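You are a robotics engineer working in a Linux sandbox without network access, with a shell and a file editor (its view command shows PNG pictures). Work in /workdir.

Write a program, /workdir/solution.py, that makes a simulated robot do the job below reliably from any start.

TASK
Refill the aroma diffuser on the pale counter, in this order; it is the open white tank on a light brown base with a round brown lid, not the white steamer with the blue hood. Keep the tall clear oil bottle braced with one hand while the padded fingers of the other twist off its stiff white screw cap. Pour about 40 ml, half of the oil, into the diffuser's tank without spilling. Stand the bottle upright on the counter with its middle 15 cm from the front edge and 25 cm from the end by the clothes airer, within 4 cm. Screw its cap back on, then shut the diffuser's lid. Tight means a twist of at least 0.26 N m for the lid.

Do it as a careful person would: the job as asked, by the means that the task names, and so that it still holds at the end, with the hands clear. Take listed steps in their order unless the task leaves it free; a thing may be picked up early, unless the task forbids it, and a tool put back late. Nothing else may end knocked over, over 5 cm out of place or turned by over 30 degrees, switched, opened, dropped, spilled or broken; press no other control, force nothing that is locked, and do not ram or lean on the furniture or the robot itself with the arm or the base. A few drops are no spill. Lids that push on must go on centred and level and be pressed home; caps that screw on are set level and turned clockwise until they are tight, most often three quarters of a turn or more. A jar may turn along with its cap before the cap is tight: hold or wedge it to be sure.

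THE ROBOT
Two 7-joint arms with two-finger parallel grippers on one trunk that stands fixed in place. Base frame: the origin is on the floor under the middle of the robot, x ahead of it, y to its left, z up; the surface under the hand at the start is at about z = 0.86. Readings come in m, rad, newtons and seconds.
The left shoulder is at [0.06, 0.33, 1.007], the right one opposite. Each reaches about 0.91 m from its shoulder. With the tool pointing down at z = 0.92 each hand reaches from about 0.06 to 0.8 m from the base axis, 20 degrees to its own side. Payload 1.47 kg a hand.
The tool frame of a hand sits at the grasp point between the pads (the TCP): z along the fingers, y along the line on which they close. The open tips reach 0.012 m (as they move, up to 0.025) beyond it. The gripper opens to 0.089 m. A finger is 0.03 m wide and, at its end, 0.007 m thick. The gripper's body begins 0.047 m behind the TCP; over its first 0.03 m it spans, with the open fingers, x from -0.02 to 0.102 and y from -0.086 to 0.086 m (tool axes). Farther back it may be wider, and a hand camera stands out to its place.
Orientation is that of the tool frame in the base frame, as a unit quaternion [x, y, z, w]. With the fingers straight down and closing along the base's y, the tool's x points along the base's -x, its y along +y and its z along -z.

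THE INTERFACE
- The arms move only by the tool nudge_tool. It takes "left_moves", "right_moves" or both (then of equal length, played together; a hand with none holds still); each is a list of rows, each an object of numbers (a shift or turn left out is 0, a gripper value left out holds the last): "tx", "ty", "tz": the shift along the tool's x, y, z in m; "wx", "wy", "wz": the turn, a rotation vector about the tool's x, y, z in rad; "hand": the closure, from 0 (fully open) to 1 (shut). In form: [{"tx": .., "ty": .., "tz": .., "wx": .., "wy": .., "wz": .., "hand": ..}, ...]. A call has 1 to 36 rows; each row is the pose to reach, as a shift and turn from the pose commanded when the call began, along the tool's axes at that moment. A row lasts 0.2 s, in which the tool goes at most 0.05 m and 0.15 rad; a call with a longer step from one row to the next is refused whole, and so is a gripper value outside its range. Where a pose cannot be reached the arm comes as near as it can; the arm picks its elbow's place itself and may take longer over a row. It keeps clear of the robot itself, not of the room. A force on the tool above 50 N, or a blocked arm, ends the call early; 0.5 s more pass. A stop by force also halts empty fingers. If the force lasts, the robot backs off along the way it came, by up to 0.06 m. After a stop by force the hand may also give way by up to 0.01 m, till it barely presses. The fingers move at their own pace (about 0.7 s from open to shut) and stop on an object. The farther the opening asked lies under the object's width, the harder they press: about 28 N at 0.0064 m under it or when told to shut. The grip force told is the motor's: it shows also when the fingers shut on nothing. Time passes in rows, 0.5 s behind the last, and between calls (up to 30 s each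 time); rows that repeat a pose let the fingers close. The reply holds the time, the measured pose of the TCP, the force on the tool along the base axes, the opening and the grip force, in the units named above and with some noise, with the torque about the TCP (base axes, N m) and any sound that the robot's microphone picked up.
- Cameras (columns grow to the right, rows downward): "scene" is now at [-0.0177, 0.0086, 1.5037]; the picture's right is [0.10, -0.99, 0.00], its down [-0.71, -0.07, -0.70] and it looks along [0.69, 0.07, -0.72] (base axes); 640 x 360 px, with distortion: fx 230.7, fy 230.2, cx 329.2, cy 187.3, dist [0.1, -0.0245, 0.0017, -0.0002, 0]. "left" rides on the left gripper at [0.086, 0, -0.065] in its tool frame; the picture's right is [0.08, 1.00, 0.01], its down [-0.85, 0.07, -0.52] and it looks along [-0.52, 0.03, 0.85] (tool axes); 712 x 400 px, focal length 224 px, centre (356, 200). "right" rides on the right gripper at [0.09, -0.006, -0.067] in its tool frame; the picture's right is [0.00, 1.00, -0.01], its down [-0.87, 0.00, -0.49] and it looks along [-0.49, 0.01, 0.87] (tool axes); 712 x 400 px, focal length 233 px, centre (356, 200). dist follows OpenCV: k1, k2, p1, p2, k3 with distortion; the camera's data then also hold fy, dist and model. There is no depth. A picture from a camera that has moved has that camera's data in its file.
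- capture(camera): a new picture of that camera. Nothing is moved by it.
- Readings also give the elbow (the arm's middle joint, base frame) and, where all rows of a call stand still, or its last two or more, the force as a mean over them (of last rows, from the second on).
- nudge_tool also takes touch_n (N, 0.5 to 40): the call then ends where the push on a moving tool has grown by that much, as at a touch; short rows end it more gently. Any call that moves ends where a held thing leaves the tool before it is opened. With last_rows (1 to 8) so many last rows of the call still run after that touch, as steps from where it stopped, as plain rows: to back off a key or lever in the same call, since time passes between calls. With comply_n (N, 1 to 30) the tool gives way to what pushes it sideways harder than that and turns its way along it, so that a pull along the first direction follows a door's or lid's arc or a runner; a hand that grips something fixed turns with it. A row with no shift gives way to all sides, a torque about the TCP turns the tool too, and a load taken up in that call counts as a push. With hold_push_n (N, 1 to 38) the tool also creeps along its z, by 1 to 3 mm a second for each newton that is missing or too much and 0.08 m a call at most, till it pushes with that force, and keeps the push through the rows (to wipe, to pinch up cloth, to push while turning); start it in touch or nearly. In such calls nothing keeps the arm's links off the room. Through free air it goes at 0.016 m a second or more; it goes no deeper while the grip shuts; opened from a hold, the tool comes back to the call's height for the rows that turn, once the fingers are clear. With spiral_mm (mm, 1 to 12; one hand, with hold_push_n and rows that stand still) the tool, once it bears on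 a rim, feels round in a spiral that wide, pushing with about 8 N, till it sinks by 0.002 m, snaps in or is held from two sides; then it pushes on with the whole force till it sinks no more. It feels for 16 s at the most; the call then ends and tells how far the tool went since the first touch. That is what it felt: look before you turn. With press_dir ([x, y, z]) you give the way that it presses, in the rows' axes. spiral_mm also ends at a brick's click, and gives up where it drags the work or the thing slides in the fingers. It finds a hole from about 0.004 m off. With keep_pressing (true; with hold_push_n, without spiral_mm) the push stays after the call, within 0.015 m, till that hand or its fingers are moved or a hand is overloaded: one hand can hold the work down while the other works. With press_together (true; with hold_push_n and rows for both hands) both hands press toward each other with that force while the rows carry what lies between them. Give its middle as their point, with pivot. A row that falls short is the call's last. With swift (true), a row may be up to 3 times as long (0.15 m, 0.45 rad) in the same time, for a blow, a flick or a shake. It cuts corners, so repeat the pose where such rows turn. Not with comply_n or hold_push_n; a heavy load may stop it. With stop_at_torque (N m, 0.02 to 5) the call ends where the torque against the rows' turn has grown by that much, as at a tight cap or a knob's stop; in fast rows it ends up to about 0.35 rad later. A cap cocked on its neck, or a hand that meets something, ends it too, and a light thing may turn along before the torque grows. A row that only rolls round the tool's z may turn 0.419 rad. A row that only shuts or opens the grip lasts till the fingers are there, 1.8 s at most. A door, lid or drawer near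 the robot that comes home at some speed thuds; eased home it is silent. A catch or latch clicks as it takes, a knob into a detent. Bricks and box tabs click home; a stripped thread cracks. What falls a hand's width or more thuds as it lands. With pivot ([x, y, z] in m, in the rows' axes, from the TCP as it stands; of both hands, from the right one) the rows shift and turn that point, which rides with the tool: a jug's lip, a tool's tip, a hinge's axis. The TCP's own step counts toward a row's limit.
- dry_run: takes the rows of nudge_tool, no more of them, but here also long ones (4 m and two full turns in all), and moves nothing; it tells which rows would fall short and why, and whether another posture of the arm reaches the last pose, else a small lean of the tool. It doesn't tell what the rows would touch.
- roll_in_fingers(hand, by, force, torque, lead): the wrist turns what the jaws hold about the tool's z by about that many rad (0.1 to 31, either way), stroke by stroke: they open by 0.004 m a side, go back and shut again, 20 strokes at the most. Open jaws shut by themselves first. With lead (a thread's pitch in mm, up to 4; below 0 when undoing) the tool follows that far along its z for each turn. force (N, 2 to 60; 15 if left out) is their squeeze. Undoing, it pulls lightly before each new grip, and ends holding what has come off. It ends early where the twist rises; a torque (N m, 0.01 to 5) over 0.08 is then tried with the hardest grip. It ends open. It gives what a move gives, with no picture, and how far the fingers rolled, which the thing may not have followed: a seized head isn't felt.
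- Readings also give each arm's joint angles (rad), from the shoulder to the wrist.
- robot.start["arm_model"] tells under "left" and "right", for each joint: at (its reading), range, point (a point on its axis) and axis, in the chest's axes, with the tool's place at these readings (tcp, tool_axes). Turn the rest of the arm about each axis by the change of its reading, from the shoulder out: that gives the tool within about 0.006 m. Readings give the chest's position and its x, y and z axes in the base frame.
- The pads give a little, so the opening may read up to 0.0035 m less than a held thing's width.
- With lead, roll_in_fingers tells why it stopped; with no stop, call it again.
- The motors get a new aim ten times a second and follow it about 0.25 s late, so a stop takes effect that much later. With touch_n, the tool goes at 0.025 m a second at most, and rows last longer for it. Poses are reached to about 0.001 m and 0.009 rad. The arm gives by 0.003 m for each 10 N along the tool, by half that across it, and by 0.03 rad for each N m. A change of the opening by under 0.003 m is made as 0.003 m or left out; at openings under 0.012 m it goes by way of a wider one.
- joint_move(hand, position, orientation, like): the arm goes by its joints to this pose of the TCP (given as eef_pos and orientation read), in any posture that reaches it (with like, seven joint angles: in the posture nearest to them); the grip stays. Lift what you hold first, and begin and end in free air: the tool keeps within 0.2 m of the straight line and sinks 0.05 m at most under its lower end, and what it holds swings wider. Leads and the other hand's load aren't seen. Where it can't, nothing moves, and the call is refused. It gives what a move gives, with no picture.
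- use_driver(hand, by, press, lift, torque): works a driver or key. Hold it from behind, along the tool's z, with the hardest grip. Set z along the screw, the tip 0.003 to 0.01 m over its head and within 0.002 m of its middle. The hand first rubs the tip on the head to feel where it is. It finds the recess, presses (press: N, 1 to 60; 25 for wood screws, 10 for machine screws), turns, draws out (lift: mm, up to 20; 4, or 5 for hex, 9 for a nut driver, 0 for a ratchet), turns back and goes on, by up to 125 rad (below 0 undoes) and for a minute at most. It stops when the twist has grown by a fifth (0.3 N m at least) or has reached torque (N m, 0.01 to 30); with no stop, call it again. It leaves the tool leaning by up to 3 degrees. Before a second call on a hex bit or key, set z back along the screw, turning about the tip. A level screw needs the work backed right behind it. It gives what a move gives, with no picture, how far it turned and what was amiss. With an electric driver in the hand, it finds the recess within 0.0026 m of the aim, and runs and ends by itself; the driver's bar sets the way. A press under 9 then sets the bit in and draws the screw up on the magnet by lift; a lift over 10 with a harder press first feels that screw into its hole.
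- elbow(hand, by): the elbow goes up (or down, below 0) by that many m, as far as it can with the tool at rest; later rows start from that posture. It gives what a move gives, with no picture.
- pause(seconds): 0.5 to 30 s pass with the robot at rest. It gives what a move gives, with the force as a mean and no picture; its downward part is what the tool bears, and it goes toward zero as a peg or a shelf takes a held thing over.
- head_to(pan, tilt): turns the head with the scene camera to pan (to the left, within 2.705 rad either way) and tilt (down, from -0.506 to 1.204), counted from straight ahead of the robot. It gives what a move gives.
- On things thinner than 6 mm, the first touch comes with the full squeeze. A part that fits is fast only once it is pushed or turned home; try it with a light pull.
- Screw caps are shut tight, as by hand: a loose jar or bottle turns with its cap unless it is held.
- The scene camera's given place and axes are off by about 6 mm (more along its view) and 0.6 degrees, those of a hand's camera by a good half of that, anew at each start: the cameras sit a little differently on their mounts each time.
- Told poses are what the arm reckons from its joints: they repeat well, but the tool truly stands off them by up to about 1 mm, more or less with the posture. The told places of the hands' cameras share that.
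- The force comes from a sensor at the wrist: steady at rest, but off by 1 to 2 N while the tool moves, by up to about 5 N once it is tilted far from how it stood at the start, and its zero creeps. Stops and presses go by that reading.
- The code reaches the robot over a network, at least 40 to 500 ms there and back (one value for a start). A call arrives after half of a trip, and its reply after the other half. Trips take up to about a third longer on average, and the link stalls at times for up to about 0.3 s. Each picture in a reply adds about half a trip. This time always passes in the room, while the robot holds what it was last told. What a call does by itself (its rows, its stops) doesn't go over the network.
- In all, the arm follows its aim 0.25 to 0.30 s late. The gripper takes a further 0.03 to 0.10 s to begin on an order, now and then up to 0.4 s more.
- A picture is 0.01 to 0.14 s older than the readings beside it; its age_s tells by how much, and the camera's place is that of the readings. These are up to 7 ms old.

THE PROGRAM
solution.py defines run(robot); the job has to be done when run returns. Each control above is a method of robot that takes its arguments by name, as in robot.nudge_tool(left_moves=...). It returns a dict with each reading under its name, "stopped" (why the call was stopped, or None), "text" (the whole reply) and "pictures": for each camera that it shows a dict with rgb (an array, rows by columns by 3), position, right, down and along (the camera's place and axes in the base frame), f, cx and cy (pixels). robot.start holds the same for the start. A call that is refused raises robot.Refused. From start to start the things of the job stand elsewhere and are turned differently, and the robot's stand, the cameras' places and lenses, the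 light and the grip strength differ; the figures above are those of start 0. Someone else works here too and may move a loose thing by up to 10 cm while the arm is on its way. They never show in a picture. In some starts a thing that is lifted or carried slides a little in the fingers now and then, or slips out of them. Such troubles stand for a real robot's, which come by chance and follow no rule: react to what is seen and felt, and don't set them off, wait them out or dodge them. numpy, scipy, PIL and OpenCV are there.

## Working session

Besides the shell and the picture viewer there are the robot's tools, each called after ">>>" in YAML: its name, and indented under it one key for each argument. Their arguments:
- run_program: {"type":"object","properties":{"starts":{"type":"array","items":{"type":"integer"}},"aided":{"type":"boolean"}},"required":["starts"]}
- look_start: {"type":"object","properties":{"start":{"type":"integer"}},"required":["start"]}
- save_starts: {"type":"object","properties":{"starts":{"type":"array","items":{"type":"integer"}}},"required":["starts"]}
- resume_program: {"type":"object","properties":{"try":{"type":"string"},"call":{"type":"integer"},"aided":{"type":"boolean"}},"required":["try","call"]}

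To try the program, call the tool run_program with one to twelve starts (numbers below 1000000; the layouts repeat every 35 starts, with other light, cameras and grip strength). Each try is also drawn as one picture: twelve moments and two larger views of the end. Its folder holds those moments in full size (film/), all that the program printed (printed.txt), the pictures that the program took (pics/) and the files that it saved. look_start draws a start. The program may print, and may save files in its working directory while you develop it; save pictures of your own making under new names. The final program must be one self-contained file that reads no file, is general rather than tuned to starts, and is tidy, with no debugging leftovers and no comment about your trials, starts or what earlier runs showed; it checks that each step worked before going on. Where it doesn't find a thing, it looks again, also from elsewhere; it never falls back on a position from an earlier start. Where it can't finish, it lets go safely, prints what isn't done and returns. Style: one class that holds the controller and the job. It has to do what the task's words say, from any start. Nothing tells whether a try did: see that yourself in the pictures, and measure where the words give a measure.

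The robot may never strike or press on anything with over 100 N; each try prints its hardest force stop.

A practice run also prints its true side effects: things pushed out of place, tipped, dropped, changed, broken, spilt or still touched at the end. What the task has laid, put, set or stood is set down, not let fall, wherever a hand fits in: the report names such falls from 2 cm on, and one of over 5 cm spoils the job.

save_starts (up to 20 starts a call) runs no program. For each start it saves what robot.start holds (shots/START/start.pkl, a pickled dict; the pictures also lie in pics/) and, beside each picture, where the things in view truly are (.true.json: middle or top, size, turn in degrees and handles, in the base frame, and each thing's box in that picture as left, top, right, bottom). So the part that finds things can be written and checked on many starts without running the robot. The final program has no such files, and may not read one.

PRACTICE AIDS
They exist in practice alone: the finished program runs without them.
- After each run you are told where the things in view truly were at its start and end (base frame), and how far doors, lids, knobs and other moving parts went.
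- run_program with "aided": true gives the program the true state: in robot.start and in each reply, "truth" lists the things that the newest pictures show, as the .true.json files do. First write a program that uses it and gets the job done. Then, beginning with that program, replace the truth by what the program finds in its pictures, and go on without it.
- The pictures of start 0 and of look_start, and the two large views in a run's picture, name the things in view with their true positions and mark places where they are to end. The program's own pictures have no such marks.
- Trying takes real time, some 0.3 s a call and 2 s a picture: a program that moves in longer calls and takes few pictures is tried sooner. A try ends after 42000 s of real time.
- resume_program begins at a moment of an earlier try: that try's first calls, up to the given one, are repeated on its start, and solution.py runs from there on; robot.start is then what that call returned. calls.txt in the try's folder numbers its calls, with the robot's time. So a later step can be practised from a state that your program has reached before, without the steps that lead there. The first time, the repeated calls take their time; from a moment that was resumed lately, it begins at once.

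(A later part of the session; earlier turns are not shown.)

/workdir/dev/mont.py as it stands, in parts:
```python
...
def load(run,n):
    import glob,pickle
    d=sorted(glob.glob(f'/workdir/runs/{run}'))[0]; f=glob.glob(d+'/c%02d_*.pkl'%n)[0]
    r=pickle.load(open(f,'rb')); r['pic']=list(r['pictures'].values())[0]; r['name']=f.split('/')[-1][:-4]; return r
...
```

>>> run_program:
  starts: [1050,1053,1056,1059,1062,1065,1068,1071,1074,1077,1080,1083]

```text
start 1050: the program ran to its end; ended at 244 s after 107 calls; force stops 0; side effects: none; picture: runs/028_start1050/film.png
truly, at the start (base frame, m): diffuser oil bottle middle [0.439, -0.106, 0.966], turned -132.0 degrees; aroma diffuser middle [0.652, 0.004, 0.917], turned -121.0 degrees; grooming counter middle [0.472, -1.087, 0.842], turned 88.0 degrees; aroma diffuser hood middle [0.72, -0.037, 1.032], turned to 90.2 degrees (shut 0.0, open 95.0); lid middle [0.439, -0.106, 1.061], turned -132.0 degrees; comb middle [0.421, 0.204, 0.862], turned 132.0 degrees; white hand cream pump bottle pump middle [0.69, 0.161, 1.027], slid to -0.0 (shut 0.0, open 0.014); aroma diffuser switch middle [0.588, 0.033, 0.886], slid to 0.0 (shut 0.0, open 0.014); face steamer hood middle [0.559, -0.31, 1.03], turned to -0.0 degrees (shut 0.0, open 95.0); hand cream pump bottle middle [0.696, 0.161, 0.931], turned -84.0 degrees
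truly, at the end (base frame, m): diffuser oil bottle middle [0.352, 0.063, 0.966], turned -85.0 degrees; aroma diffuser middle [0.652, 0.004, 0.917], turned -121.0 degrees; grooming counter middle [0.472, -1.087, 0.842], turned 88.0 degrees; aroma diffuser hood middle [0.651, 0.004, 0.999], turned to -0.0 degrees (shut 0.0, open 95.0); lid middle [0.352, 0.063, 1.061], turned 3.0 degrees; face steamer hood middle [0.559, -0.31, 1.03], turned to -0.0 degrees (shut 0.0, open 95.0); comb middle [0.421, 0.204, 0.862], turned 132.0 degrees; nail polish bottle middle [0.296, -0.41, 0.896], turned -60.0 degrees; face steamer switch middle [0.49, -0.315, 0.886], slid to 0.0 (shut 0.0, open 0.014); white hand cream pump bottle pump middle [0.69, 0.161, 1.027], slid to -0.0 (shut 0.0, open 0.014); face steamer middle [0.56, -0.31, 0.917], turned -92.0 degrees; nail tip holder middle [0.397, -0.53, 0.869], turned -111.0 degrees; nail tip holder middle [0.312, -0.531, 0.869], turned -84.0 degrees; hand cream pump bottle middle [0.696, 0.161, 0.931], turned -84.0 degrees; nail lamp middle [0.53, -0.589, 0.904], turned -92.0 degrees
truly, parts that move: aroma diffuser hood turns from 0 (shut) to 95 (open) degrees: 90.2 at the start, -0 to 90.3 on the way, -0 at the end; white hand cream pump bottle pump slides from 0 (shut) to 14 (open) mm: -0 at the start, -0 to -0 on the way, -0 at the end; aroma diffuser switch slides from 0 (shut) to 14 (open) mm: 0 at the start, 0 to 0 on the way, 0 at the end; face steamer hood turns from 0 (shut) to 95 (open) degrees: -0 at the start, -0 to -0 on the way, -0 at the end; face steamer switch slides from 0 (shut) to 14 (open) mm: 0 at the start, 0 to 0 on the way, 0 at the end; nail lamp timer button slides from 0 (shut) to 3 (open) mm: -0 at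 the start, -0 to -0 on the way, -0 at the end
Done; about 41 ml of oil are left in the bottle.

start 1053: the program ran to its end; ended at 278 s after 107 calls; force stops 0; side effects: none; picture: runs/028_start1053/film.png
truly, at the start (base frame, m): 
truly, at the end (base frame, m): 
Done; about 42 ml of oil are left in the bottle.

start 1056: the program ran to its end; ended at 246 s after 101 calls; force stops 0; side effects: none; picture: runs/028_start1056/film.png
truly, at the start (base frame, m): diffuser oil bottle middle [0.469, -0.111, 0.968], turned 97.0 degrees; aroma diffuser middle [0.699, 0.023, 0.919], turned 160.0 degrees; grooming counter middle [0.509, -1.058, 0.844], turned 90.0 degrees; aroma diffuser hood middle [0.67, -0.056, 1.032], turned to 95.0 degrees (shut 0.0, open 95.0); lid middle [0.469, -0.111, 1.063], turned 97.0 degrees; face steamer hood middle [0.569, -0.278, 1.032], turned to -0.0 degrees (shut 0.0, open 95.0); white hand cream pump bottle pump middle [0.698, 0.209, 1.029], slid to -0.0 (shut 0.0, open 0.014); comb middle [0.447, 0.258, 0.864], turned 169.0 degrees
truly, at the end (base frame, m): diffuser oil bottle middle [0.344, 0.091, 0.968], turned 94.0 degrees; aroma diffuser middle [0.699, 0.023, 0.919], turned 160.0 degrees; grooming counter middle [0.509, -1.058, 0.844], turned 90.0 degrees; aroma diffuser hood middle [0.699, 0.023, 1.001], turned to -0.0 degrees (shut 0.0, open 95.0); lid middle [0.344, 0.091, 1.063], turned -177.0 degrees; face steamer hood middle [0.569, -0.278, 1.032], turned to -0.0 degrees (shut 0.0, open 95.0); comb middle [0.447, 0.258, 0.864], turned 169.0 degrees; nail polish bottle middle [0.297, -0.41, 0.898], turned -126.0 degrees; face steamer switch middle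 [0.5, -0.286, 0.888], slid to 0.0 (shut 0.0, open 0.014); white hand cream pump bottle pump middle [0.698, 0.209, 1.029], slid to -0.0 (shut 0.0, open 0.014); face steamer middle [0.569, -0.278, 0.919], turned -90.0 degrees; nail tip holder middle [0.329, -0.508, 0.871], turned -82.0 degrees; nail tip holder middle [0.416, -0.521, 0.871], turned -111.0 degrees; hand cream pump bottle middle [0.703, 0.212, 0.933], turned -60.0 degrees; nail lamp middle [0.549, -0.558, 0.906], turned -90.0 degrees; aroma diffuser switch middle [0.715, 0.091, 0.888], slid to 0.0 (shut 0.0, open 0.014)
truly, parts that move: aroma diffuser hood turns from 0 (shut) to 95 (open) degrees: 95 at the start, -0 to 95 on the way, -0 at the end; face steamer hood turns from 0 (shut) to 95 (open) degrees: -0 at the start, -0 to -0 on the way, -0 at the end; white hand cream pump bottle pump slides from 0 (shut) to 14 (open) mm: -0 at the start, -0 to -0 on the way, -0 at the end; face steamer switch slides from 0 (shut) to 14 (open) mm: 0 at the start, 0 to 0 on the way, 0 at the end; nail lamp timer button slides from 0 (shut) to 3 (open) mm: -0 at the start, -0 to -0 on the way, -0 at the end; aroma diffuser switch slides from 0 (shut) to 14 (open) mm: 0 at the start, 0 to 0 on the way, 0 at the end
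Done; about 40 ml of oil are left in the bottle.

start 1059: the program ran to its end; ended at 226 s after 92 calls; force stops 0; side effects: none; picture: runs/028_start1059/film.png
truly, at the start (base frame, m): diffuser oil bottle middle [0.476, -0.039, 0.968], turned 108.0 degrees; aroma diffuser middle [0.737, -0.028, 0.925], turned 171.0 degrees; grooming counter middle [0.584, -0.981, 0.844], turned 93.0 degrees; aroma diffuser hood middle [0.717, -0.086, 1.044], turned to 72.1 degrees (shut 0.0, open 95.0); lid middle [0.476, -0.039, 1.064], turned 169.0 degrees; face steamer hood middle [0.598, -0.199, 1.032], turned to -0.0 degrees (shut 0.0, open 95.0); nail polish bottle middle [0.324, -0.337, 0.898], turned -126.0 degrees; face steamer switch middle [0.53, -0.211, 0.888], slid to 0.0 (shut 0.0, open 0.014); comb middle [0.439, 0.331, 0.863], turned 179.0 degrees; face steamer middle [0.598, -0.199, 0.919], turned -87.0 degrees; white hand cream pump bottle pump middle [0.68, 0.314, 1.029], slid to -0.0 (shut 0.0, open 0.014); day cream pump bottle middle [0.682, 0.194, 1.465], turned -101.0 degrees; nail tip holder middle [0.372, -0.443, 0.871], turned -79.0 degrees
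truly, at the end (base frame, m): diffuser oil bottle middle [0.361, 0.154, 0.968], turned 90.0 degrees; aroma diffuser middle [0.737, -0.028, 0.925], turned 171.0 degrees; grooming counter middle [0.584, -0.981, 0.844], turned 93.0 degrees; aroma diffuser hood middle [0.73, -0.026, 1.006], turned to -0.0 degrees (shut 0.0, open 95.0); lid middle [0.361, 0.154, 1.063], turned 77.0 degrees; face steamer hood middle [0.598, -0.199, 1.032], turned to -0.0 degrees (shut 0.0, open 95.0); comb middle [0.439, 0.331, 0.863], turned 179.0 degrees; face steamer switch middle [0.53, -0.211, 0.888], slid to 0.0 (shut 0.0, open 0.014); nail polish bottle middle [0.324, -0.337, 0.898], turned -126.0 degrees; white hand cream pump bottle pump middle [0.68, 0.314, 1.029], slid to -0.0 (shut 0.0, open 0.014); face steamer middle [0.598, -0.199, 0.919], turned -87.0 degrees; hand cream pump bottle middle [0.686, 0.311, 0.933], turned -116.0 degrees; nail tip holder middle [0.372, -0.443, 0.871], turned -79.0 degrees; nail tip holder middle [0.456, -0.479, 0.871], turned -77.0 degrees; nail lamp timer button middle [0.558, -0.532, 0.951], slid to -0.0 (shut 0.0, open 0.003); nail lamp middle [0.595, -0.48, 0.906], turned -87.0 degrees
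truly, parts that move: aroma diffuser hood turns from 0 (shut) to 95 (open) degrees: 72.1 at the start, -0 to 72.2 on the way, -0 at the end; face steamer hood turns from 0 (shut) to 95 (open) degrees: -0 at the start, -0 to -0 on the way, -0 at the end; face steamer switch slides from 0 (shut) to 14 (open) mm: 0 at the start, 0 to 0 on the way, 0 at the end; white hand cream pump bottle pump slides from 0 (shut) to 14 (open) mm: -0 at the start, -0 to -0 on the way, -0 at the end; nail lamp timer button slides from 0 (shut) to 3 (open) mm: -0 at the start, -0 to -0 on the way, -0 at the end; aroma diffuser switch slides from 0 (shut) to 14 (open) mm: 0 at the start, 0 to 0 on the way, 0 at the end
Done; about 37 ml of oil are left in the bottle.

start 1062: the program ran to its end; ended at 253 s after 111 calls; force stops 0; side effects: none; picture: runs/028_start1062/film.png
truly, at the start (base frame, m): diffuser oil bottle middle [0.492, 0.078, 0.97], turned 138.0 degrees; aroma diffuser middle [0.642, 0.178, 0.921], turned -73.0 degrees; grooming counter middle [0.674, -0.958, 0.846], turned 97.0 degrees; aroma diffuser hood middle [0.718, 0.201, 1.036], turned to 90.1 degrees (shut 0.0, open 95.0); lid middle [0.492, 0.078, 1.065], turned 138.0 degrees; face steamer hood middle [0.639, -0.176, 1.034], turned to -0.0 degrees (shut 0.0, open 95.0); face steamer switch middle [0.572, -0.192, 0.889], slid to 0.0 (shut 0.0, open 0.014); nail polish bottle middle [0.394, -0.319, 0.899], turned -157.0 degrees; face steamer middle [0.64, -0.176, 0.921], turned -83.0 degrees; comb middle [0.423, 0.269, 0.866], turned -163.0 degrees; aroma diffuser switch middle [0.578, 0.15, 0.889], slid to 0.0 (shut 0.0, open 0.014)
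truly, at the end (base frame, m): diffuser oil bottle middle [0.379, 0.158, 0.97], turned 95.0 degrees; aroma diffuser middle [0.642, 0.178, 0.921], turned -73.0 degrees; grooming counter middle [0.674, -0.958, 0.846], turned 97.0 degrees; aroma diffuser hood middle [0.642, 0.178, 1.002], turned to -0.0 degrees (shut 0.0, open 95.0); lid middle [0.379, 0.158, 1.065], turned -160.0 degrees; face steamer hood middle [0.639, -0.176, 1.034], turned to -0.0 degrees (shut 0.0, open 95.0); comb middle [0.423, 0.269, 0.866], turned -163.0 degrees; nail polish bottle middle [0.394, -0.319, 0.899], turned -157.0 degrees; face steamer switch middle [0.572, -0.192, 0.889], slid to 0.0 (shut 0.0, open 0.014); aroma diffuser switch middle [0.578, 0.15, 0.889], slid to 0.0 (shut 0.0, open 0.014); white hand cream pump bottle pump middle [0.69, 0.325, 1.031], slid to -0.0 (shut 0.0, open 0.014); nail tip holder middle [0.516, -0.369, 0.872], turned -89.0 degrees; face steamer middle [0.64, -0.176, 0.921], turned -83.0 degrees; hand cream pump bottle middle [0.695, 0.32, 0.934], turned -134.0 degrees; nail tip holder middle [0.429, -0.433, 0.872], turned -75.0 degrees; nail lamp timer button middle [0.62, -0.511, 0.953], slid to -0.0 (shut 0.0, open 0.003)
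truly, parts that move: aroma diffuser hood turns from 0 (shut) to 95 (open) degrees: 90.1 at the start, -0 to 90.1 on the way, -0 at the end; face steamer hood turns from 0 (shut) to 95 (open) degrees: -0 at the start, -0 to -0 on the way, -0 at the end; face steamer switch slides from 0 (shut) to 14 (open) mm: 0 at the start, 0 to 0 on the way, 0 at the end; aroma diffuser switch slides from 0 (shut) to 14 (open) mm: 0 at the start, 0 to 0 on the way, 0 at the end; nail lamp timer button slides from 0 (shut) to 3 (open) mm: -0 at the start, -0 to -0 on the way, -0 at the end; white hand cream pump bottle pump slides from 0 (shut) to 14 (open) mm: -0 at the start, -0 to -0 on the way, -0 at the end
Done; about 40 ml of oil are left in the bottle.

start 1065: the program ran to its end; ended at 238 s after 106 calls; force stops 0; side effects: none; picture: runs/028_start1065/film.png
truly, at the start (base frame, m): diffuser oil bottle middle [0.477, -0.064, 0.959], turned 70.0 degrees; aroma diffuser middle [0.636, -0.048, 0.91], turned -120.0 degrees; grooming counter middle [0.53, -1.015, 0.835], turned 89.0 degrees; aroma diffuser hood middle [0.706, -0.088, 1.024], turned to 91.5 degrees (shut 0.0, open 95.0); lid middle [0.477, -0.064, 1.054], turned 70.0 degrees; face steamer hood middle [0.606, -0.236, 1.023], turned to -0.0 degrees (shut 0.0, open 95.0)
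truly, at the end (base frame, m): diffuser oil bottle middle [0.388, 0.126, 0.959], turned 91.0 degrees; aroma diffuser middle [0.636, -0.048, 0.91], turned -120.0 degrees; grooming counter middle [0.53, -1.015, 0.835], turned 89.0 degrees; aroma diffuser hood middle [0.636, -0.048, 0.991], turned to -0.0 degrees (shut 0.0, open 95.0); lid middle [0.388, 0.126, 1.054], turned 179.0 degrees; face steamer hood middle [0.606, -0.236, 1.023], turned to -0.0 degrees (shut 0.0, open 95.0); comb middle [0.496, 0.286, 0.854], turned -154.0 degrees; nail polish bottle middle [0.341, -0.34, 0.888], turned -95.0 degrees; face steamer switch middle [0.537, -0.243, 0.878], slid to 0.0 (shut 0.0, open 0.014); white hand cream pump bottle pump middle [0.738, 0.243, 1.02], slid to -0.0 (shut 0.0, open 0.014); face steamer middle [0.606, -0.236, 0.91], turned -91.0 degrees; nail tip holder middle [0.44, -0.425, 0.861], turned -75.0 degrees; nail tip holder middle [0.362, -0.461, 0.861], turned -83.0 degrees; aroma diffuser switch middle [0.572, -0.021, 0.878], slid to 0.0 (shut 0.0, open 0.014); hand cream pump bottle middle [0.744, 0.243, 0.923], turned -95.0 degrees; nail lamp timer button middle [0.54, -0.565, 0.942], slid to -0.0 (shut 0.0, open 0.003)
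truly, parts that move: aroma diffuser hood turns from 0 (shut) to 95 (open) degrees: 91.5 at the start, -0 to 91.6 on the way, -0 at the end; face steamer hood turns from 0 (shut) to 95 (open) degrees: -0 at the start, -0 to -0 on the way, -0 at the end; face steamer switch slides from 0 (shut) to 14 (open) mm: 0 at the start, 0 to 0 on the way, 0 at the end; nail lamp timer button slides from 0 (shut) to 3 (open) mm: -0 at the start, -0 to -0 on the way, -0 at the end; aroma diffuser switch slides from 0 (shut) to 14 (open) mm: 0 at the start, 0 to 0 on the way, 0 at the end; white hand cream pump bottle pump slides from 0 (shut) to 14 (open) mm: -0 at the start, -0 to -0 on the way, -0 at the end
Done; about 41 ml of oil are left in the bottle.

start 1068: the program ran to its end; ended at 248 s after 93 calls; force stops 0; side effects: none; picture: runs/028_start1068/film.png
truly, at the start (base frame, m): diffuser oil bottle middle [0.51, -0.036, 0.975], turned 129.0 degrees; aroma diffuser middle [0.689, -0.016, 0.926], turned 71.0 degrees; grooming counter middle [0.568, -1.017, 0.852], turned 91.0 degrees; aroma diffuser hood middle [0.616, 0.008, 1.042], turned to 88.4 degrees (shut 0.0, open 95.0); lid middle [0.51, -0.036, 1.07], turned 129.0 degrees; face steamer hood middle [0.608, -0.235, 1.039], turned to -0.0 degrees (shut 0.0, open 95.0); nail polish bottle middle [0.348, -0.35, 0.905], turned -110.0 degrees; face steamer switch middle [0.54, -0.245, 0.895], slid to 0.0 (shut 0.0, open 0.014); day cream pump bottle middle [0.706, 0.154, 1.472], turned -103.0 degrees; face toner bottle middle [0.695, 0.232, 1.483], turned -94.0 degrees; white hand cream pump bottle pump middle [0.706, 0.255, 1.036], slid to -0.0 (shut 0.0, open 0.014); comb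 middle [0.532, 0.278, 0.871], turned -178.0 degrees; face steamer middle [0.609, -0.235, 0.926], turned -89.0 degrees
truly, at the end (base frame, m): diffuser oil bottle middle [0.383, 0.13, 0.975], turned 90.0 degrees; aroma diffuser middle [0.689, -0.016, 0.926], turned 71.0 degrees; grooming counter middle [0.568, -1.017, 0.852], turned 91.0 degrees; aroma diffuser hood middle [0.69, -0.016, 1.008], turned to -0.0 degrees (shut 0.0, open 95.0); lid middle [0.383, 0.13, 1.071], turned -144.0 degrees; face steamer hood middle [0.608, -0.235, 1.039], turned to -0.0 degrees (shut 0.0, open 95.0); comb middle [0.532, 0.278, 0.871], turned -178.0 degrees; nail polish bottle middle [0.348, -0.35, 0.905], turned -110.0 degrees; face steamer switch middle [0.54, -0.245, 0.895], slid to 0.0 (shut 0.0, open 0.014); white hand cream pump bottle pump middle [0.706, 0.255, 1.036], slid to -0.0 (shut 0.0, open 0.014); face steamer middle [0.609, -0.235, 0.926], turned -89.0 degrees; hand cream pump bottle middle [0.71, 0.25, 0.94], turned -138.0 degrees; nail tip holder middle [0.374, -0.471, 0.878], turned -81.0 degrees; nail tip holder middle [0.463, -0.477, 0.878], turned -86.0 degrees; nail lamp timer button middle [0.557, -0.567, 0.959], slid to -0.0 (shut 0.0, open 0.003); nail lamp middle [0.595, -0.516, 0.913], turned -89.0 degrees
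truly, parts that move: aroma diffuser hood turns from 0 (shut) to 95 (open) degrees: 88.4 at the start, -0 to 88.4 on the way, -0 at the end; face steamer hood turns from 0 (shut) to 95 (open) degrees: -0 at the start, -0 to -0 on the way, -0 at the end; face steamer switch slides from 0 (shut) to 14 (open) mm: 0 at the start, 0 to 0 on the way, 0 at the end; white hand cream pump bottle pump slides from 0 (shut) to 14 (open) mm: -0 at the start, -0 to -0 on the way, -0 at the end; nail lamp timer button slides from 0 (shut) to 3 (open) mm: -0 at the start, -0 to -0 on the way, -0 at the end; aroma diffuser switch slides from 0 (shut) to 14 (open) mm: 0 at the start, 0 to 0 on the way, 0 at the end
Done; about 40 ml of oil are left in the bottle.

start 1071: the program ran to its end; ended at 295 s after 108 calls; force stops 0; side effects: none; picture: runs/028_start1071/film.png
truly, at the start (base frame, m): diffuser oil bottle middle [0.464, -0.105, 0.969], turned -123.0 degrees; aroma diffuser middle [0.707, -0.025, 0.92], turned 54.0 degrees; grooming counter middle [0.469, -1.12, 0.845], turned 86.0 degrees; aroma diffuser hood middle [0.639, 0.024, 1.033], turned to 95.0 degrees (shut 0.0, open 95.0); lid middle [0.464, -0.105, 1.064], turned -123.0 degrees; face steamer hood middle [0.579, -0.345, 1.033], turned to -0.0 degrees (shut 0.0, open 95.0); comb middle [0.556, 0.16, 0.865], turned -27.0 degrees; white hand cream pump bottle pump middle [0.73, 0.147, 1.03], slid to -0.0 (shut 0.0, open 0.014); face toner bottle middle [0.706, 0.113, 1.477], turned -99.0 degrees; day cream pump bottle middle [0.71, 0.034, 1.466], turned -109.0 degrees; face steamer switch middle [0.509, -0.349, 0.889], slid to 0.0 (shut 0.0, open 0.014)
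truly, at the end (base frame, m): diffuser oil bottle middle [0.385, 0.033, 0.969], turned -90.0 degrees; aroma diffuser middle [0.707, -0.025, 0.92], turned 54.0 degrees; grooming counter middle [0.469, -1.12, 0.845], turned 86.0 degrees; aroma diffuser hood middle [0.707, -0.025, 1.002], turned to -0.0 degrees (shut 0.0, open 95.0); lid middle [0.385, 0.033, 1.064], turned 0.0 degrees; face steamer hood middle [0.579, -0.345, 1.033], turned to -0.0 degrees (shut 0.0, open 95.0); comb middle [0.556, 0.16, 0.865], turned -27.0 degrees; nail polish bottle middle [0.312, -0.457, 0.899], turned -84.0 degrees; face steamer switch middle [0.509, -0.349, 0.889], slid to 0.0 (shut 0.0, open 0.014); white hand cream pump bottle pump middle [0.73, 0.147, 1.03], slid to -0.0 (shut 0.0, open 0.014); face steamer middle [0.579, -0.345, 0.92], turned -94.0 degrees; nail tip holder middle [0.398, -0.525, 0.872], turned -90.0 degrees; nail tip holder middle [0.324, -0.559, 0.872], turned -86.0 degrees; hand cream pump bottle middle [0.736, 0.145, 0.934], turned -107.0 degrees; aroma diffuser cord middle [0.746, -0.008, 0.932]; nail lamp middle [0.541, -0.624, 0.907], turned -94.0 degrees
truly, parts that move: aroma diffuser hood turns from 0 (shut) to 95 (open) degrees: 95 at the start, -0 to 95 on the way, -0 at the end; face steamer hood turns from 0 (shut) to 95 (open) degrees: -0 at the start, -0 to -0 on the way, -0 at the end; white hand cream pump bottle pump slides from 0 (shut) to 14 (open) mm: -0 at the start, -0 to -0 on the way, -0 at the end; face steamer switch slides from 0 (shut) to 14 (open) mm: 0 at the start, 0 to 0 on the way, 0 at the end; nail lamp timer button slides from 0 (shut) to 3 (open) mm: -0 at the start, -0 to -0 on the way, -0 at the end
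Done; about 37 ml of oil are left in the bottle.

start 1074: the program ran to its end; ended at 232 s after 93 calls; force stops 0; side effects: none; picture: runs/028_start1074/film.png
truly, at the start (base frame, m): diffuser oil bottle middle [0.486, -0.05, 0.966], turned 24.0 degrees; aroma diffuser middle [0.685, 0.042, 0.917], turned -8.0 degrees; grooming counter middle [0.637, -0.997, 0.842], turned 97.0 degrees; aroma diffuser hood middle [0.696, 0.122, 1.032], turned to 91.0 degrees (shut 0.0, open 95.0); lid middle [0.486, -0.05, 1.061], turned 24.0 degrees; face steamer hood middle [0.603, -0.215, 1.03], turned to -0.0 degrees (shut 0.0, open 95.0); face steamer switch middle [0.536, -0.231, 0.885], slid to 0.0 (shut 0.0, open 0.014); nail polish bottle middle [0.351, -0.361, 0.895], turned -149.0 degrees; face steamer middle [0.603, -0.215, 0.917], turned -83.0 degrees
truly, at the end (base frame, m): diffuser oil bottle middle [0.342, 0.123, 0.966], turned 5.0 degrees; aroma diffuser middle [0.685, 0.042, 0.917], turned -8.0 degrees; grooming counter middle [0.637, -0.997, 0.842], turned 97.0 degrees; aroma diffuser hood middle [0.685, 0.042, 0.998], turned to -0.0 degrees (shut 0.0, open 95.0); lid middle [0.342, 0.123, 1.061], turned 118.0 degrees; face steamer hood middle [0.603, -0.215, 1.03], turned to -0.0 degrees (shut 0.0, open 95.0); comb middle [0.454, 0.31, 0.861], turned 158.0 degrees; nail polish bottle middle [0.351, -0.361, 0.895], turned -149.0 degrees; face steamer switch middle [0.536, -0.231, 0.885], slid to 0.0 (shut 0.0, open 0.014); white hand cream pump bottle pump middle [0.653, 0.278, 1.027], slid to -0.0 (shut 0.0, open 0.014); face steamer middle [0.603, -0.215, 0.917], turned -83.0 degrees; nail tip holder middle [0.463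, -0.444, 0.868], turned -55.0 degrees; hand cream pump bottle middle [0.657, 0.282, 0.93], turned -46.0 degrees; nail tip holder middle [0.393, -0.472, 0.868], turned -75.0 degrees; nail lamp middle [0.617, -0.496, 0.903], turned -83.0 degrees
truly, parts that move: aroma diffuser hood turns from 0 (shut) to 95 (open) degrees: 91 at the start, -0 to 91.1 on the way, -0 at the end; face steamer hood turns from 0 (shut) to 95 (open) degrees: -0 at the start, -0 to -0 on the way, -0 at the end; face steamer switch slides from 0 (shut) to 14 (open) mm: 0 at the start, 0 to 0 on the way, 0 at the end; nail lamp timer button slides from 0 (shut) to 3 (open) mm: -0 at the start, -0 to -0 on the way, -0 at the end; white hand cream pump bottle pump slides from 0 (shut) to 14 (open) mm: -0 at the start, -0 to -0 on the way, -0 at the end; aroma diffuser switch slides from 0 (shut) to 14 (open) mm: 0 at the start, 0 to 0 on the way, 0 at the end
Done; about 40 ml of oil are left in the bottle.

start 1077: the program ran to its end; ended at 245 s after 107 calls; force stops 0; side effects: none; picture: runs/028_start1077/film.png
truly, at the start (base frame, m): diffuser oil bottle middle [0.482, -0.19, 0.974], turned 71.0 degrees; aroma diffuser middle [0.673, -0.146, 0.925], turned -61.0 degrees; grooming counter middle [0.449, -1.128, 0.85], turned 85.0 degrees; aroma diffuser hood middle [0.743, -0.107, 1.039], turned to 91.4 degrees (shut 0.0, open 95.0); lid middle [0.482, -0.19, 1.069], turned 109.0 degrees; comb middle [0.481, 0.208, 0.869], turned 166.0 degrees; face steamer hood middle [0.572, -0.356, 1.038], turned to -0.0 degrees (shut 0.0, open 95.0); white hand cream pump bottle pump middle [0.715, 0.125, 1.035], slid to -0.0 (shut 0.0, open 0.014); travel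 lavender oil bottle middle [0.709, 0.163, 1.446], turned -124.0 degrees; face toner bottle middle [0.707, 0.1, 1.481], turned -100.0 degrees; day cream pump bottle middle [0.71, 0.021, 1.47], turned -109.0 degrees; travel lavender oil bottle middle [0.723, 0.215, 1.446], turned -93.0 degrees; hand cream pump bottle middle [0.718, 0.121, 0.938], turned -142.0 degrees; nail polish bottle middle [0.296, -0.458, 0.903], turned -95.0 degrees; face steamer switch middle [0.503, -0.358, 0.893], slid to 0.0 (shut 0.0, open 0.014)
truly, at the end (base frame, m): diffuser oil bottle middle [0.38, 0.03, 0.974], turned 90.0 degrees; aroma diffuser middle [0.673, -0.146, 0.925], turned -61.0 degrees; grooming counter middle [0.449, -1.128, 0.85], turned 85.0 degrees; aroma diffuser hood middle [0.672, -0.146, 1.006], turned to -0.0 degrees (shut 0.0, open 95.0); lid middle [0.38, 0.03, 1.069], turned -141.0 degrees; face steamer hood middle [0.572, -0.356, 1.038], turned to -0.0 degrees (shut 0.0, open 95.0); comb middle [0.481, 0.208, 0.869], turned 166.0 degrees; nail polish bottle middle [0.296, -0.458, 0.903], turned -95.0 degrees; face steamer switch middle [0.503, -0.358, 0.893], slid to 0.0 (shut 0.0, open 0.014); white hand cream pump bottle pump middle [0.715, 0.125, 1.035], slid to -0.0 (shut 0.0, open 0.014); nail tip holder middle [0.39, -0.522, 0.876], turned -80.0 degrees; face steamer middle [0.572, -0.356, 0.925], turned -95.0 degrees; hand cream pump bottle middle [0.718, 0.121, 0.938], turned -142.0 degrees; nail tip holder middle [0.314, -0.565, 0.876], turned -87.0 degrees; nail lamp middle [0.529, -0.633, 0.911], turned -95.0 degrees; aroma diffuser switch middle [0.616, -0.187, 0.893], slid to 0.0 (shut 0.0, open 0.014)
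truly, parts that move: aroma diffuser hood turns from 0 (shut) to 95 (open) degrees: 91.4 at the start, -0 to 91.5 on the way, -0 at the end; face steamer hood turns from 0 (shut) to 95 (open) degrees: -0 at the start, -0 to -0 on the way, -0 at the end; white hand cream pump bottle pump slides from 0 (shut) to 14 (open) mm: -0 at the start, -0 to -0 on the way, -0 at the end; face steamer switch slides from 0 (shut) to 14 (open) mm: 0 at the start, 0 to 0 on the way, 0 at the end; nail lamp timer button slides from 0 (shut) to 3 (open) mm: -0 at the start, -0 to -0 on the way, -0 at the end; aroma diffuser switch slides from 0 (shut) to 14 (open) mm: 0 at the start, 0 to 0 on the way, 0 at the end
Done; about 40 ml of oil are left in the bottle.

start 1080: the program ran to its end; ended at 256 s after 107 calls; force stops 0; side effects: none; picture: runs/028_start1080/film.png
truly, at the start (base frame, m): diffuser oil bottle middle [0.447, -0.173, 0.97], turned 74.0 degrees; aroma diffuser middle [0.728, -0.211, 0.921], turned -1.0 degrees; grooming counter middle [0.44, -1.122, 0.846], turned 86.0 degrees; aroma diffuser hood middle [0.729, -0.128, 1.034], turned to 95.0 degrees (shut 0.0, open 95.0); lid middle [0.447, -0.173, 1.065], turned 74.0 degrees; white hand cream pump bottle pump middle [0.716, 0.134, 1.031], slid to -0.0 (shut 0.0, open 0.014); face steamer hood middle [0.555, -0.348, 1.034], turned to -0.0 degrees (shut 0.0, open 95.0); comb middle [0.513, 0.169, 0.866], turned 111.0 degrees; hand cream pump bottle middle [0.72, 0.13, 0.934], turned -137.0 degrees; face steamer switch middle [0.486, -0.351, 0.889], slid to 0.0 (shut 0.0, open 0.014); nail polish bottle middle [0.265, -0.441, 0.899], turned -78.0 degrees; aroma diffuser plug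 middle [0.819, -0.107, 1.033], turned -94.0 degrees
truly, at the end (base frame, m): diffuser oil bottle middle [0.364, 0.039, 0.97], turned 91.0 degrees; aroma diffuser middle [0.728, -0.211, 0.921], turned -1.0 degrees; grooming counter middle [0.44, -1.122, 0.846], turned 86.0 degrees; aroma diffuser hood middle [0.728, -0.212, 1.002], turned to -0.0 degrees (shut 0.0, open 95.0); lid middle [0.364, 0.039, 1.065], turned 166.0 degrees; face steamer hood middle [0.555, -0.348, 1.034], turned to -0.0 degrees (shut 0.0, open 95.0); comb middle [0.513, 0.169, 0.866], turned 111.0 degrees; nail polish bottle middle [0.265, -0.441, 0.899], turned -78.0 degrees; face steamer switch middle [0.486, -0.351, 0.889], slid to 0.0 (shut 0.0, open 0.014); white hand cream pump bottle pump middle [0.716, 0.134, 1.031], slid to -0.0 (shut 0.0, open 0.014); face steamer middle [0.556, -0.348, 0.921], turned -94.0 degrees; nail tip holder middle [0.378, -0.521, 0.872], turned -77.0 degrees; nail tip holder middle [0.3, -0.561, 0.872], turned -86.0 degrees; hand cream pump bottle middle [0.72, 0.13, 0.934], turned -137.0 degrees; nail lamp middle [0.516, -0.626, 0.907], turned -94.0 degrees
truly, parts that move: aroma diffuser hood turns from 0 (shut) to 95 (open) degrees: 95 at the start, -0 to 95 on the way, -0 at the end; white hand cream pump bottle pump slides from 0 (shut) to 14 (open) mm: -0 at the start, -0 to -0 on the way, -0 at the end; face steamer hood turns from 0 (shut) to 95 (open) degrees: -0 at the start, -0 to -0 on the way, -0 at the end; face steamer switch slides from 0 (shut) to 14 (open) mm: 0 at the start, 0 to 0 on the way, 0 at the end; nail lamp timer button slides from 0 (shut) to 3 (open) mm: -0 at the start, -0 to -0 on the way, -0 at the end; aroma diffuser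 switch slides from 0 (shut) to 14 (open) mm: 0 at the start, 0 to 0 on the way, 0 at the end
Done; about 39 ml of oil are left in the bottle.

start 1083: the program ran to its end; ended at 209 s after 93 calls; force stops 0; side effects: none; picture: runs/028_start1083/film.png
truly, at the start (base frame, m): diffuser oil bottle middle [0.475, -0.099, 0.965], turned -166.0 degrees; aroma diffuser middle [0.631, 0.002, 0.917], turned 129.0 degrees; grooming counter middle [0.53, -1.061, 0.841], turned 90.0 degrees; aroma diffuser hood middle [0.57, -0.048, 1.032], turned to 92.5 degrees (shut 0.0, open 95.0); lid middle [0.475, -0.099, 1.061], turned -82.0 degrees; face steamer hood middle [0.592, -0.282, 1.029], turned to -0.0 degrees (shut 0.0, open 95.0)
truly, at the end (base frame, m): diffuser oil bottle middle [0.37, 0.083, 0.965], turned -172.0 degrees; aroma diffuser middle [0.631, 0.003, 0.918], turned 129.0 degrees; grooming counter middle [0.53, -1.061, 0.841], turned 90.0 degrees; aroma diffuser hood middle [0.634, 0.005, 0.999], turned to -0.0 degrees (shut 0.0, open 95.0); lid middle [0.37, 0.083, 1.06], turned -169.0 degrees; face steamer hood middle [0.592, -0.282, 1.029], turned to -0.0 degrees (shut 0.0, open 95.0); comb middle [0.441, 0.219, 0.86], turned -153.0 degrees; nail polish bottle middle [0.332, -0.401, 0.894], turned -95.0 degrees; face steamer switch middle [0.523, -0.289, 0.884], slid to 0.0 (shut 0.0, open 0.014); white hand cream pump bottle pump middle [0.7, 0.2, 1.026], slid to -0.0 (shut 0.0, open 0.014); face steamer middle [0.592, -0.282, 0.916], turned -90.0 degrees; nail tip holder middle [0.44, -0.475, 0.867], turned -126.0 degrees; hand cream pump bottle middle [0.705, 0.203, 0.929], turned -66.0 degrees; nail tip holder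 middle [0.351, -0.511, 0.867], turned -82.0 degrees; aroma diffuser switch middle [0.679, 0.052, 0.884], slid to 0.0 (shut 0.0, open 0.014); nail lamp timer button middle [0.531, -0.611, 0.948], slid to -0.0 (shut 0.0, open 0.003)
truly, parts that move: aroma diffuser hood turns from 0 (shut) to 95 (open) degrees: 92.5 at the start, -0 to 92.6 on the way, -0 at the end; face steamer hood turns from 0 (shut) to 95 (open) degrees: -0 at the start, -0 to -0 on the way, -0 at the end; face steamer switch slides from 0 (shut) to 14 (open) mm: 0 at the start, 0 to 0 on the way, 0 at the end; nail lamp timer button slides from 0 (shut) to 3 (open) mm: -0 at the start, -0 to -0 on the way, -0 at the end; white hand cream pump bottle pump slides from 0 (shut) to 14 (open) mm: -0 at the start, -0 to -0 on the way, -0 at the end; aroma diffuser switch slides from 0 (shut) to 14 (open) mm: 0 at the start, 0 to 0 on the way, 0 at the end
Done; about 38 ml of oil are left in the bottle.
```

```bash
cd /workdir; ls runs/028_start1050 runs/028_start1050/film | head -40; python - <<'E'
import json,glob
t=json.load(open(glob.glob('shots/0/pics/*scene.true.json')[0]))
t=t if isinstance(t,list) else t.get('things',t)
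print([x for x in t if 'counter' in str(x)][:1])
E
```

```text
runs/028_start1050:
calls.txt
film
film.png
pics
printed.txt
solution.py

runs/028_start1050/film:
00_0s.png
01_12s.png
02_19s.png
03_37s.png
04_50s.png
05_100s.png
06_115s.png
07_129s.png
08_155s.png
09_206s.png
10_241s.png
11_244s.png
[{'name': 'grooming counter', 'centre': [0.472, -1.087, 0.842], 'size': [2.8, 0.62, 0.035], 'yaw': 88.0, 'tilt': 0, 'foot_top_z': [0.825, 0.86], 'box': [223, 145, 682, 356]}]
```

View /workdir/runs/028_start1053/film.png

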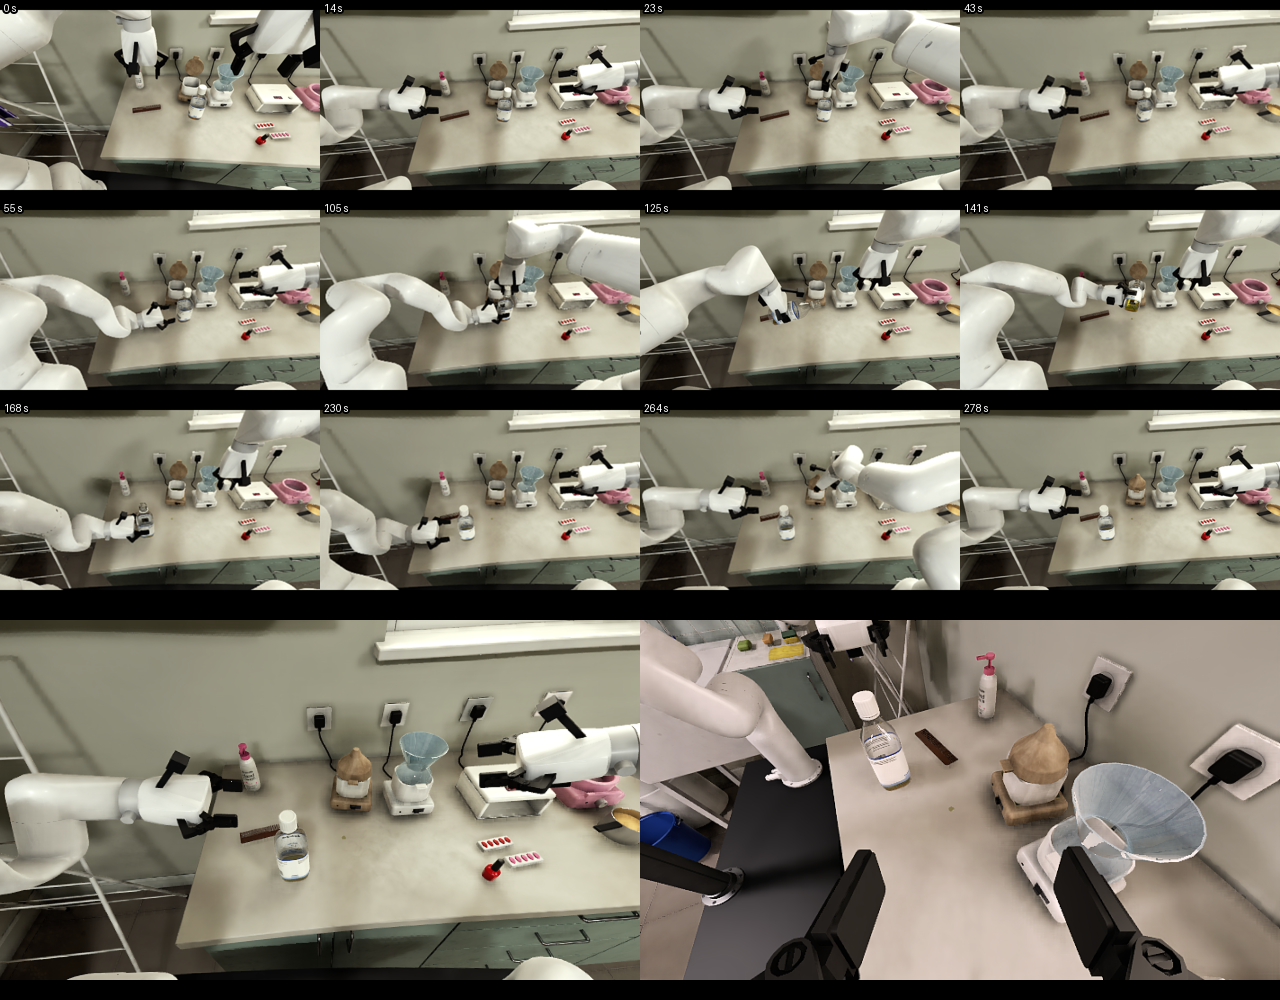

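```bash
cd /workdir; cat > dev/ends.py <<'E'
import sys,glob,cv2,numpy as np
ds=sorted(glob.glob(f'/workdir/runs/{sys.argv[1]}_start*')); T=[]
for d in ds:
    im=cv2.imread(d+'/film.png')[620:980,740:1220].copy(); cv2.putText(im,d.split('start')[1],(4,20),0,.7,(0,0,255),2); T.append(im)
while len(T)%4: T.append(T[0]*0)
cv2.imwrite('/workdir/view/ends.png',np.vstack([np.hstack(T[i:i+4]) for i in range(0,len(T),4)]))
E
python dev/ends.py 028
cat > dev/place.py <<'E'
import sys,numpy as np
# lines: start bx by cx cy yaw
for l in sys.stdin:
    s,bx,by,cx,cy,a=map(float,l.split()); a=np.radians(a); d=np.array([bx-cx,by-cy])
    print(int(s),'from end %.3f from front %.3f'%(1.4-d@[np.cos(a),np.sin(a)],.31+d@[np.sin(a),-np.cos(a)]))
E
python dev/place.py <<'E'
1050 .352 .063 .472 -1.087 88
1056 .344 .091 .509 -1.058 90
1059 .361 .154 .584 -.981 93
1062 .379 .158 .674 -.958 97
1065 .388 .126 .53 -1.015 89
1068 .383 .13 .568 -1.017 91
1071 .385 .033 .469 -1.12 86
1074 .342 .123 .637 -.997 97
1077 .38 .03 .449 -1.128 85
1080 .364 .039 .44 -1.122 86
1083 .37 .083 .53 -1.061 90
E
```

```text
1050 from end 0.255 from front 0.150
1056 from end 0.251 from front 0.145
1059 from end 0.255 from front 0.147
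1062 from end 0.256 from front 0.153
1065 from end 0.262 from front 0.148
1068 from end 0.250 from front 0.145
1071 from end 0.256 from front 0.146
1074 from end 0.252 from front 0.154
1077 from end 0.252 from front 0.140
1080 from end 0.247 from front 0.153
1083 from end 0.256 from front 0.150
```

View /workdir/view/ends.png

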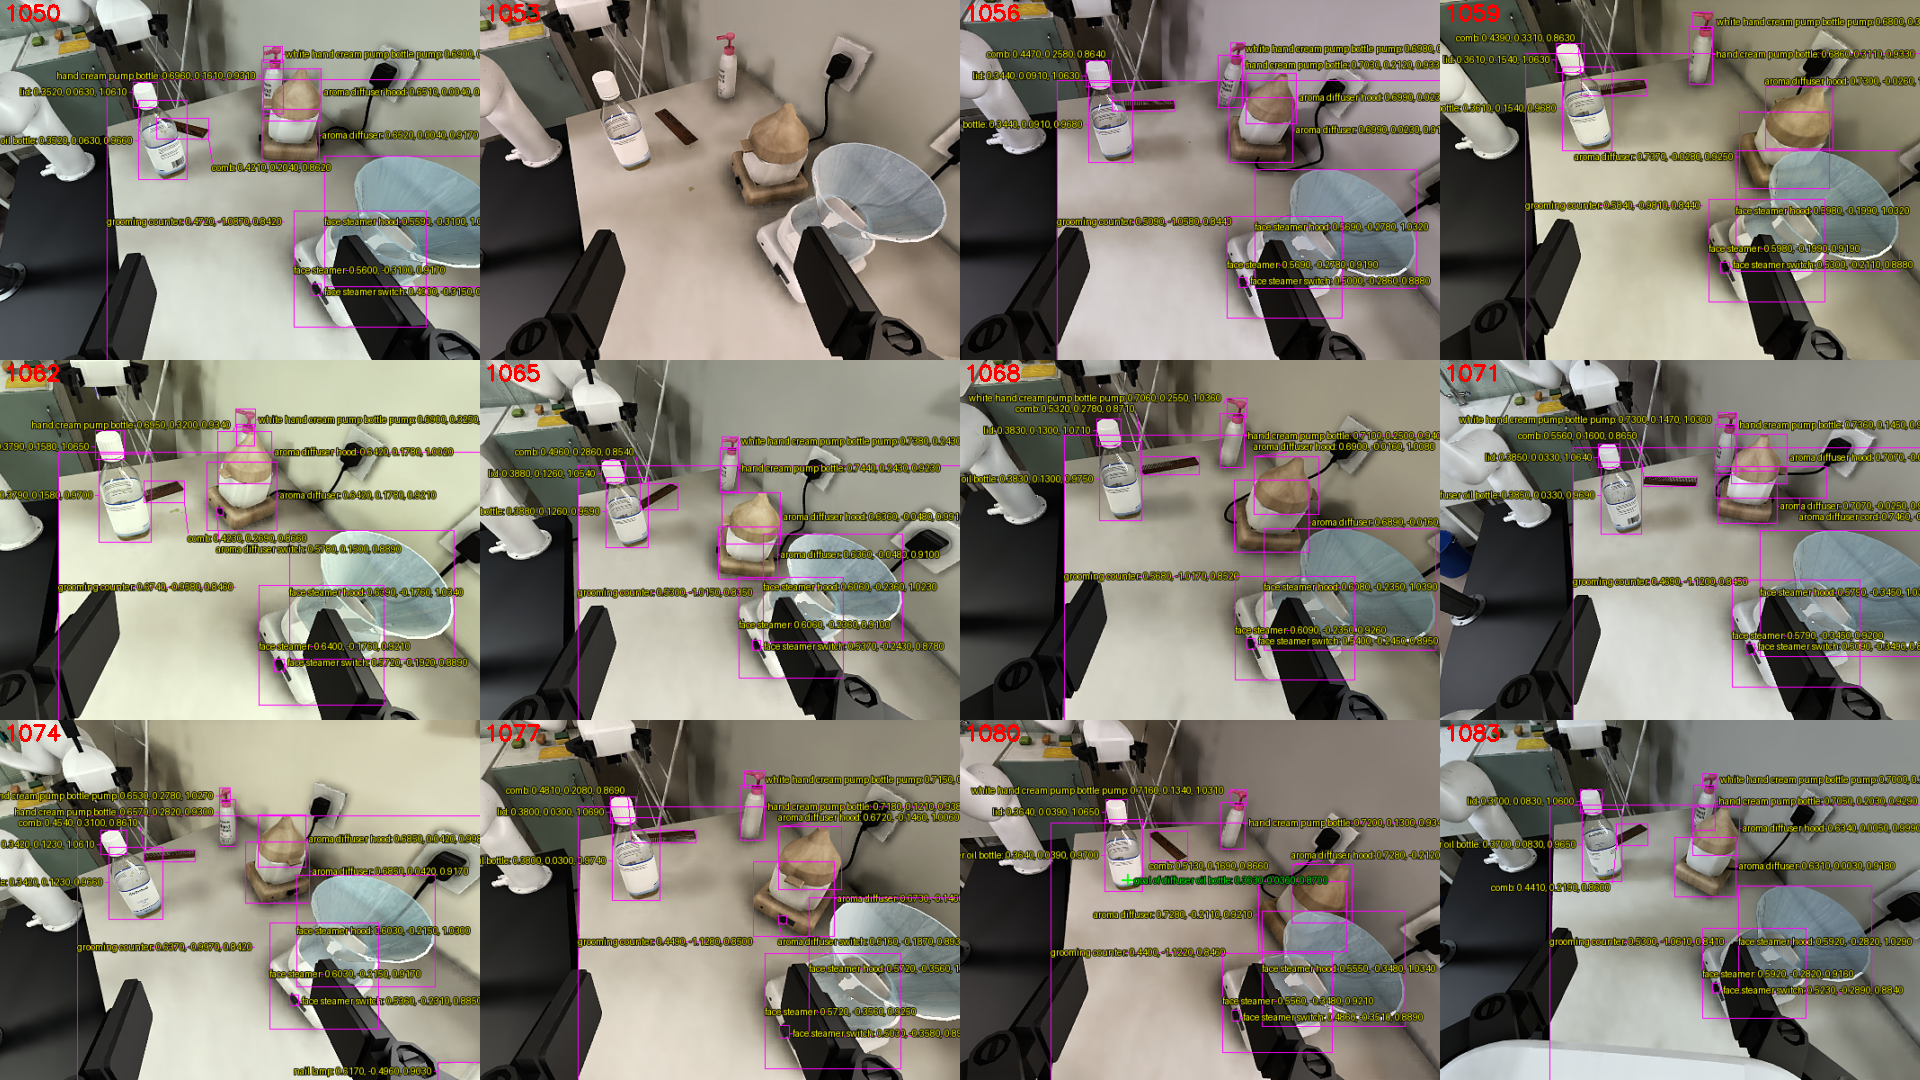

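```bash
cd /workdir; cut -c1-170 runs/028_start1071/calls.txt | sed -n '1,4p;28,60p'
```

```text
1 5.3 s nudge_tool
2 10.3 s nudge_tool
3 11.7 s elbow
4 13.4 s head_to
28 55.5 s capture
29 58.0 s nudge_tool
30 58.5 s capture
31 63.2 s nudge_tool
32 65.5 s nudge_tool
33 66.0 s capture
34 70.7 s nudge_tool
35 73.5 s nudge_tool
36 75.7 s nudge_tool
37 109.5 s roll_in_fingers
38 110.9 s nudge_tool
39 113.6 s nudge_tool
40 117.1 s nudge_tool
41 119.9 s nudge_tool
42 120.4 s capture
43 125.0 s nudge_tool
44 127.4 s pause
45 127.9 s capture
46 128.8 s capture
47 130.5 s elbow
48 131.1 s capture
49 131.8 s capture
50 136.9 s nudge_tool
51 137.4 s capture
52 138.3 s capture
53 138.9 s capture
54 143.0 s nudge_tool
55 143.5 s capture
56 144.4 s capture
57 145.1 s capture
58 148.3 s nudge_tool
59 148.8 s capture
60 149.7 s capture
```

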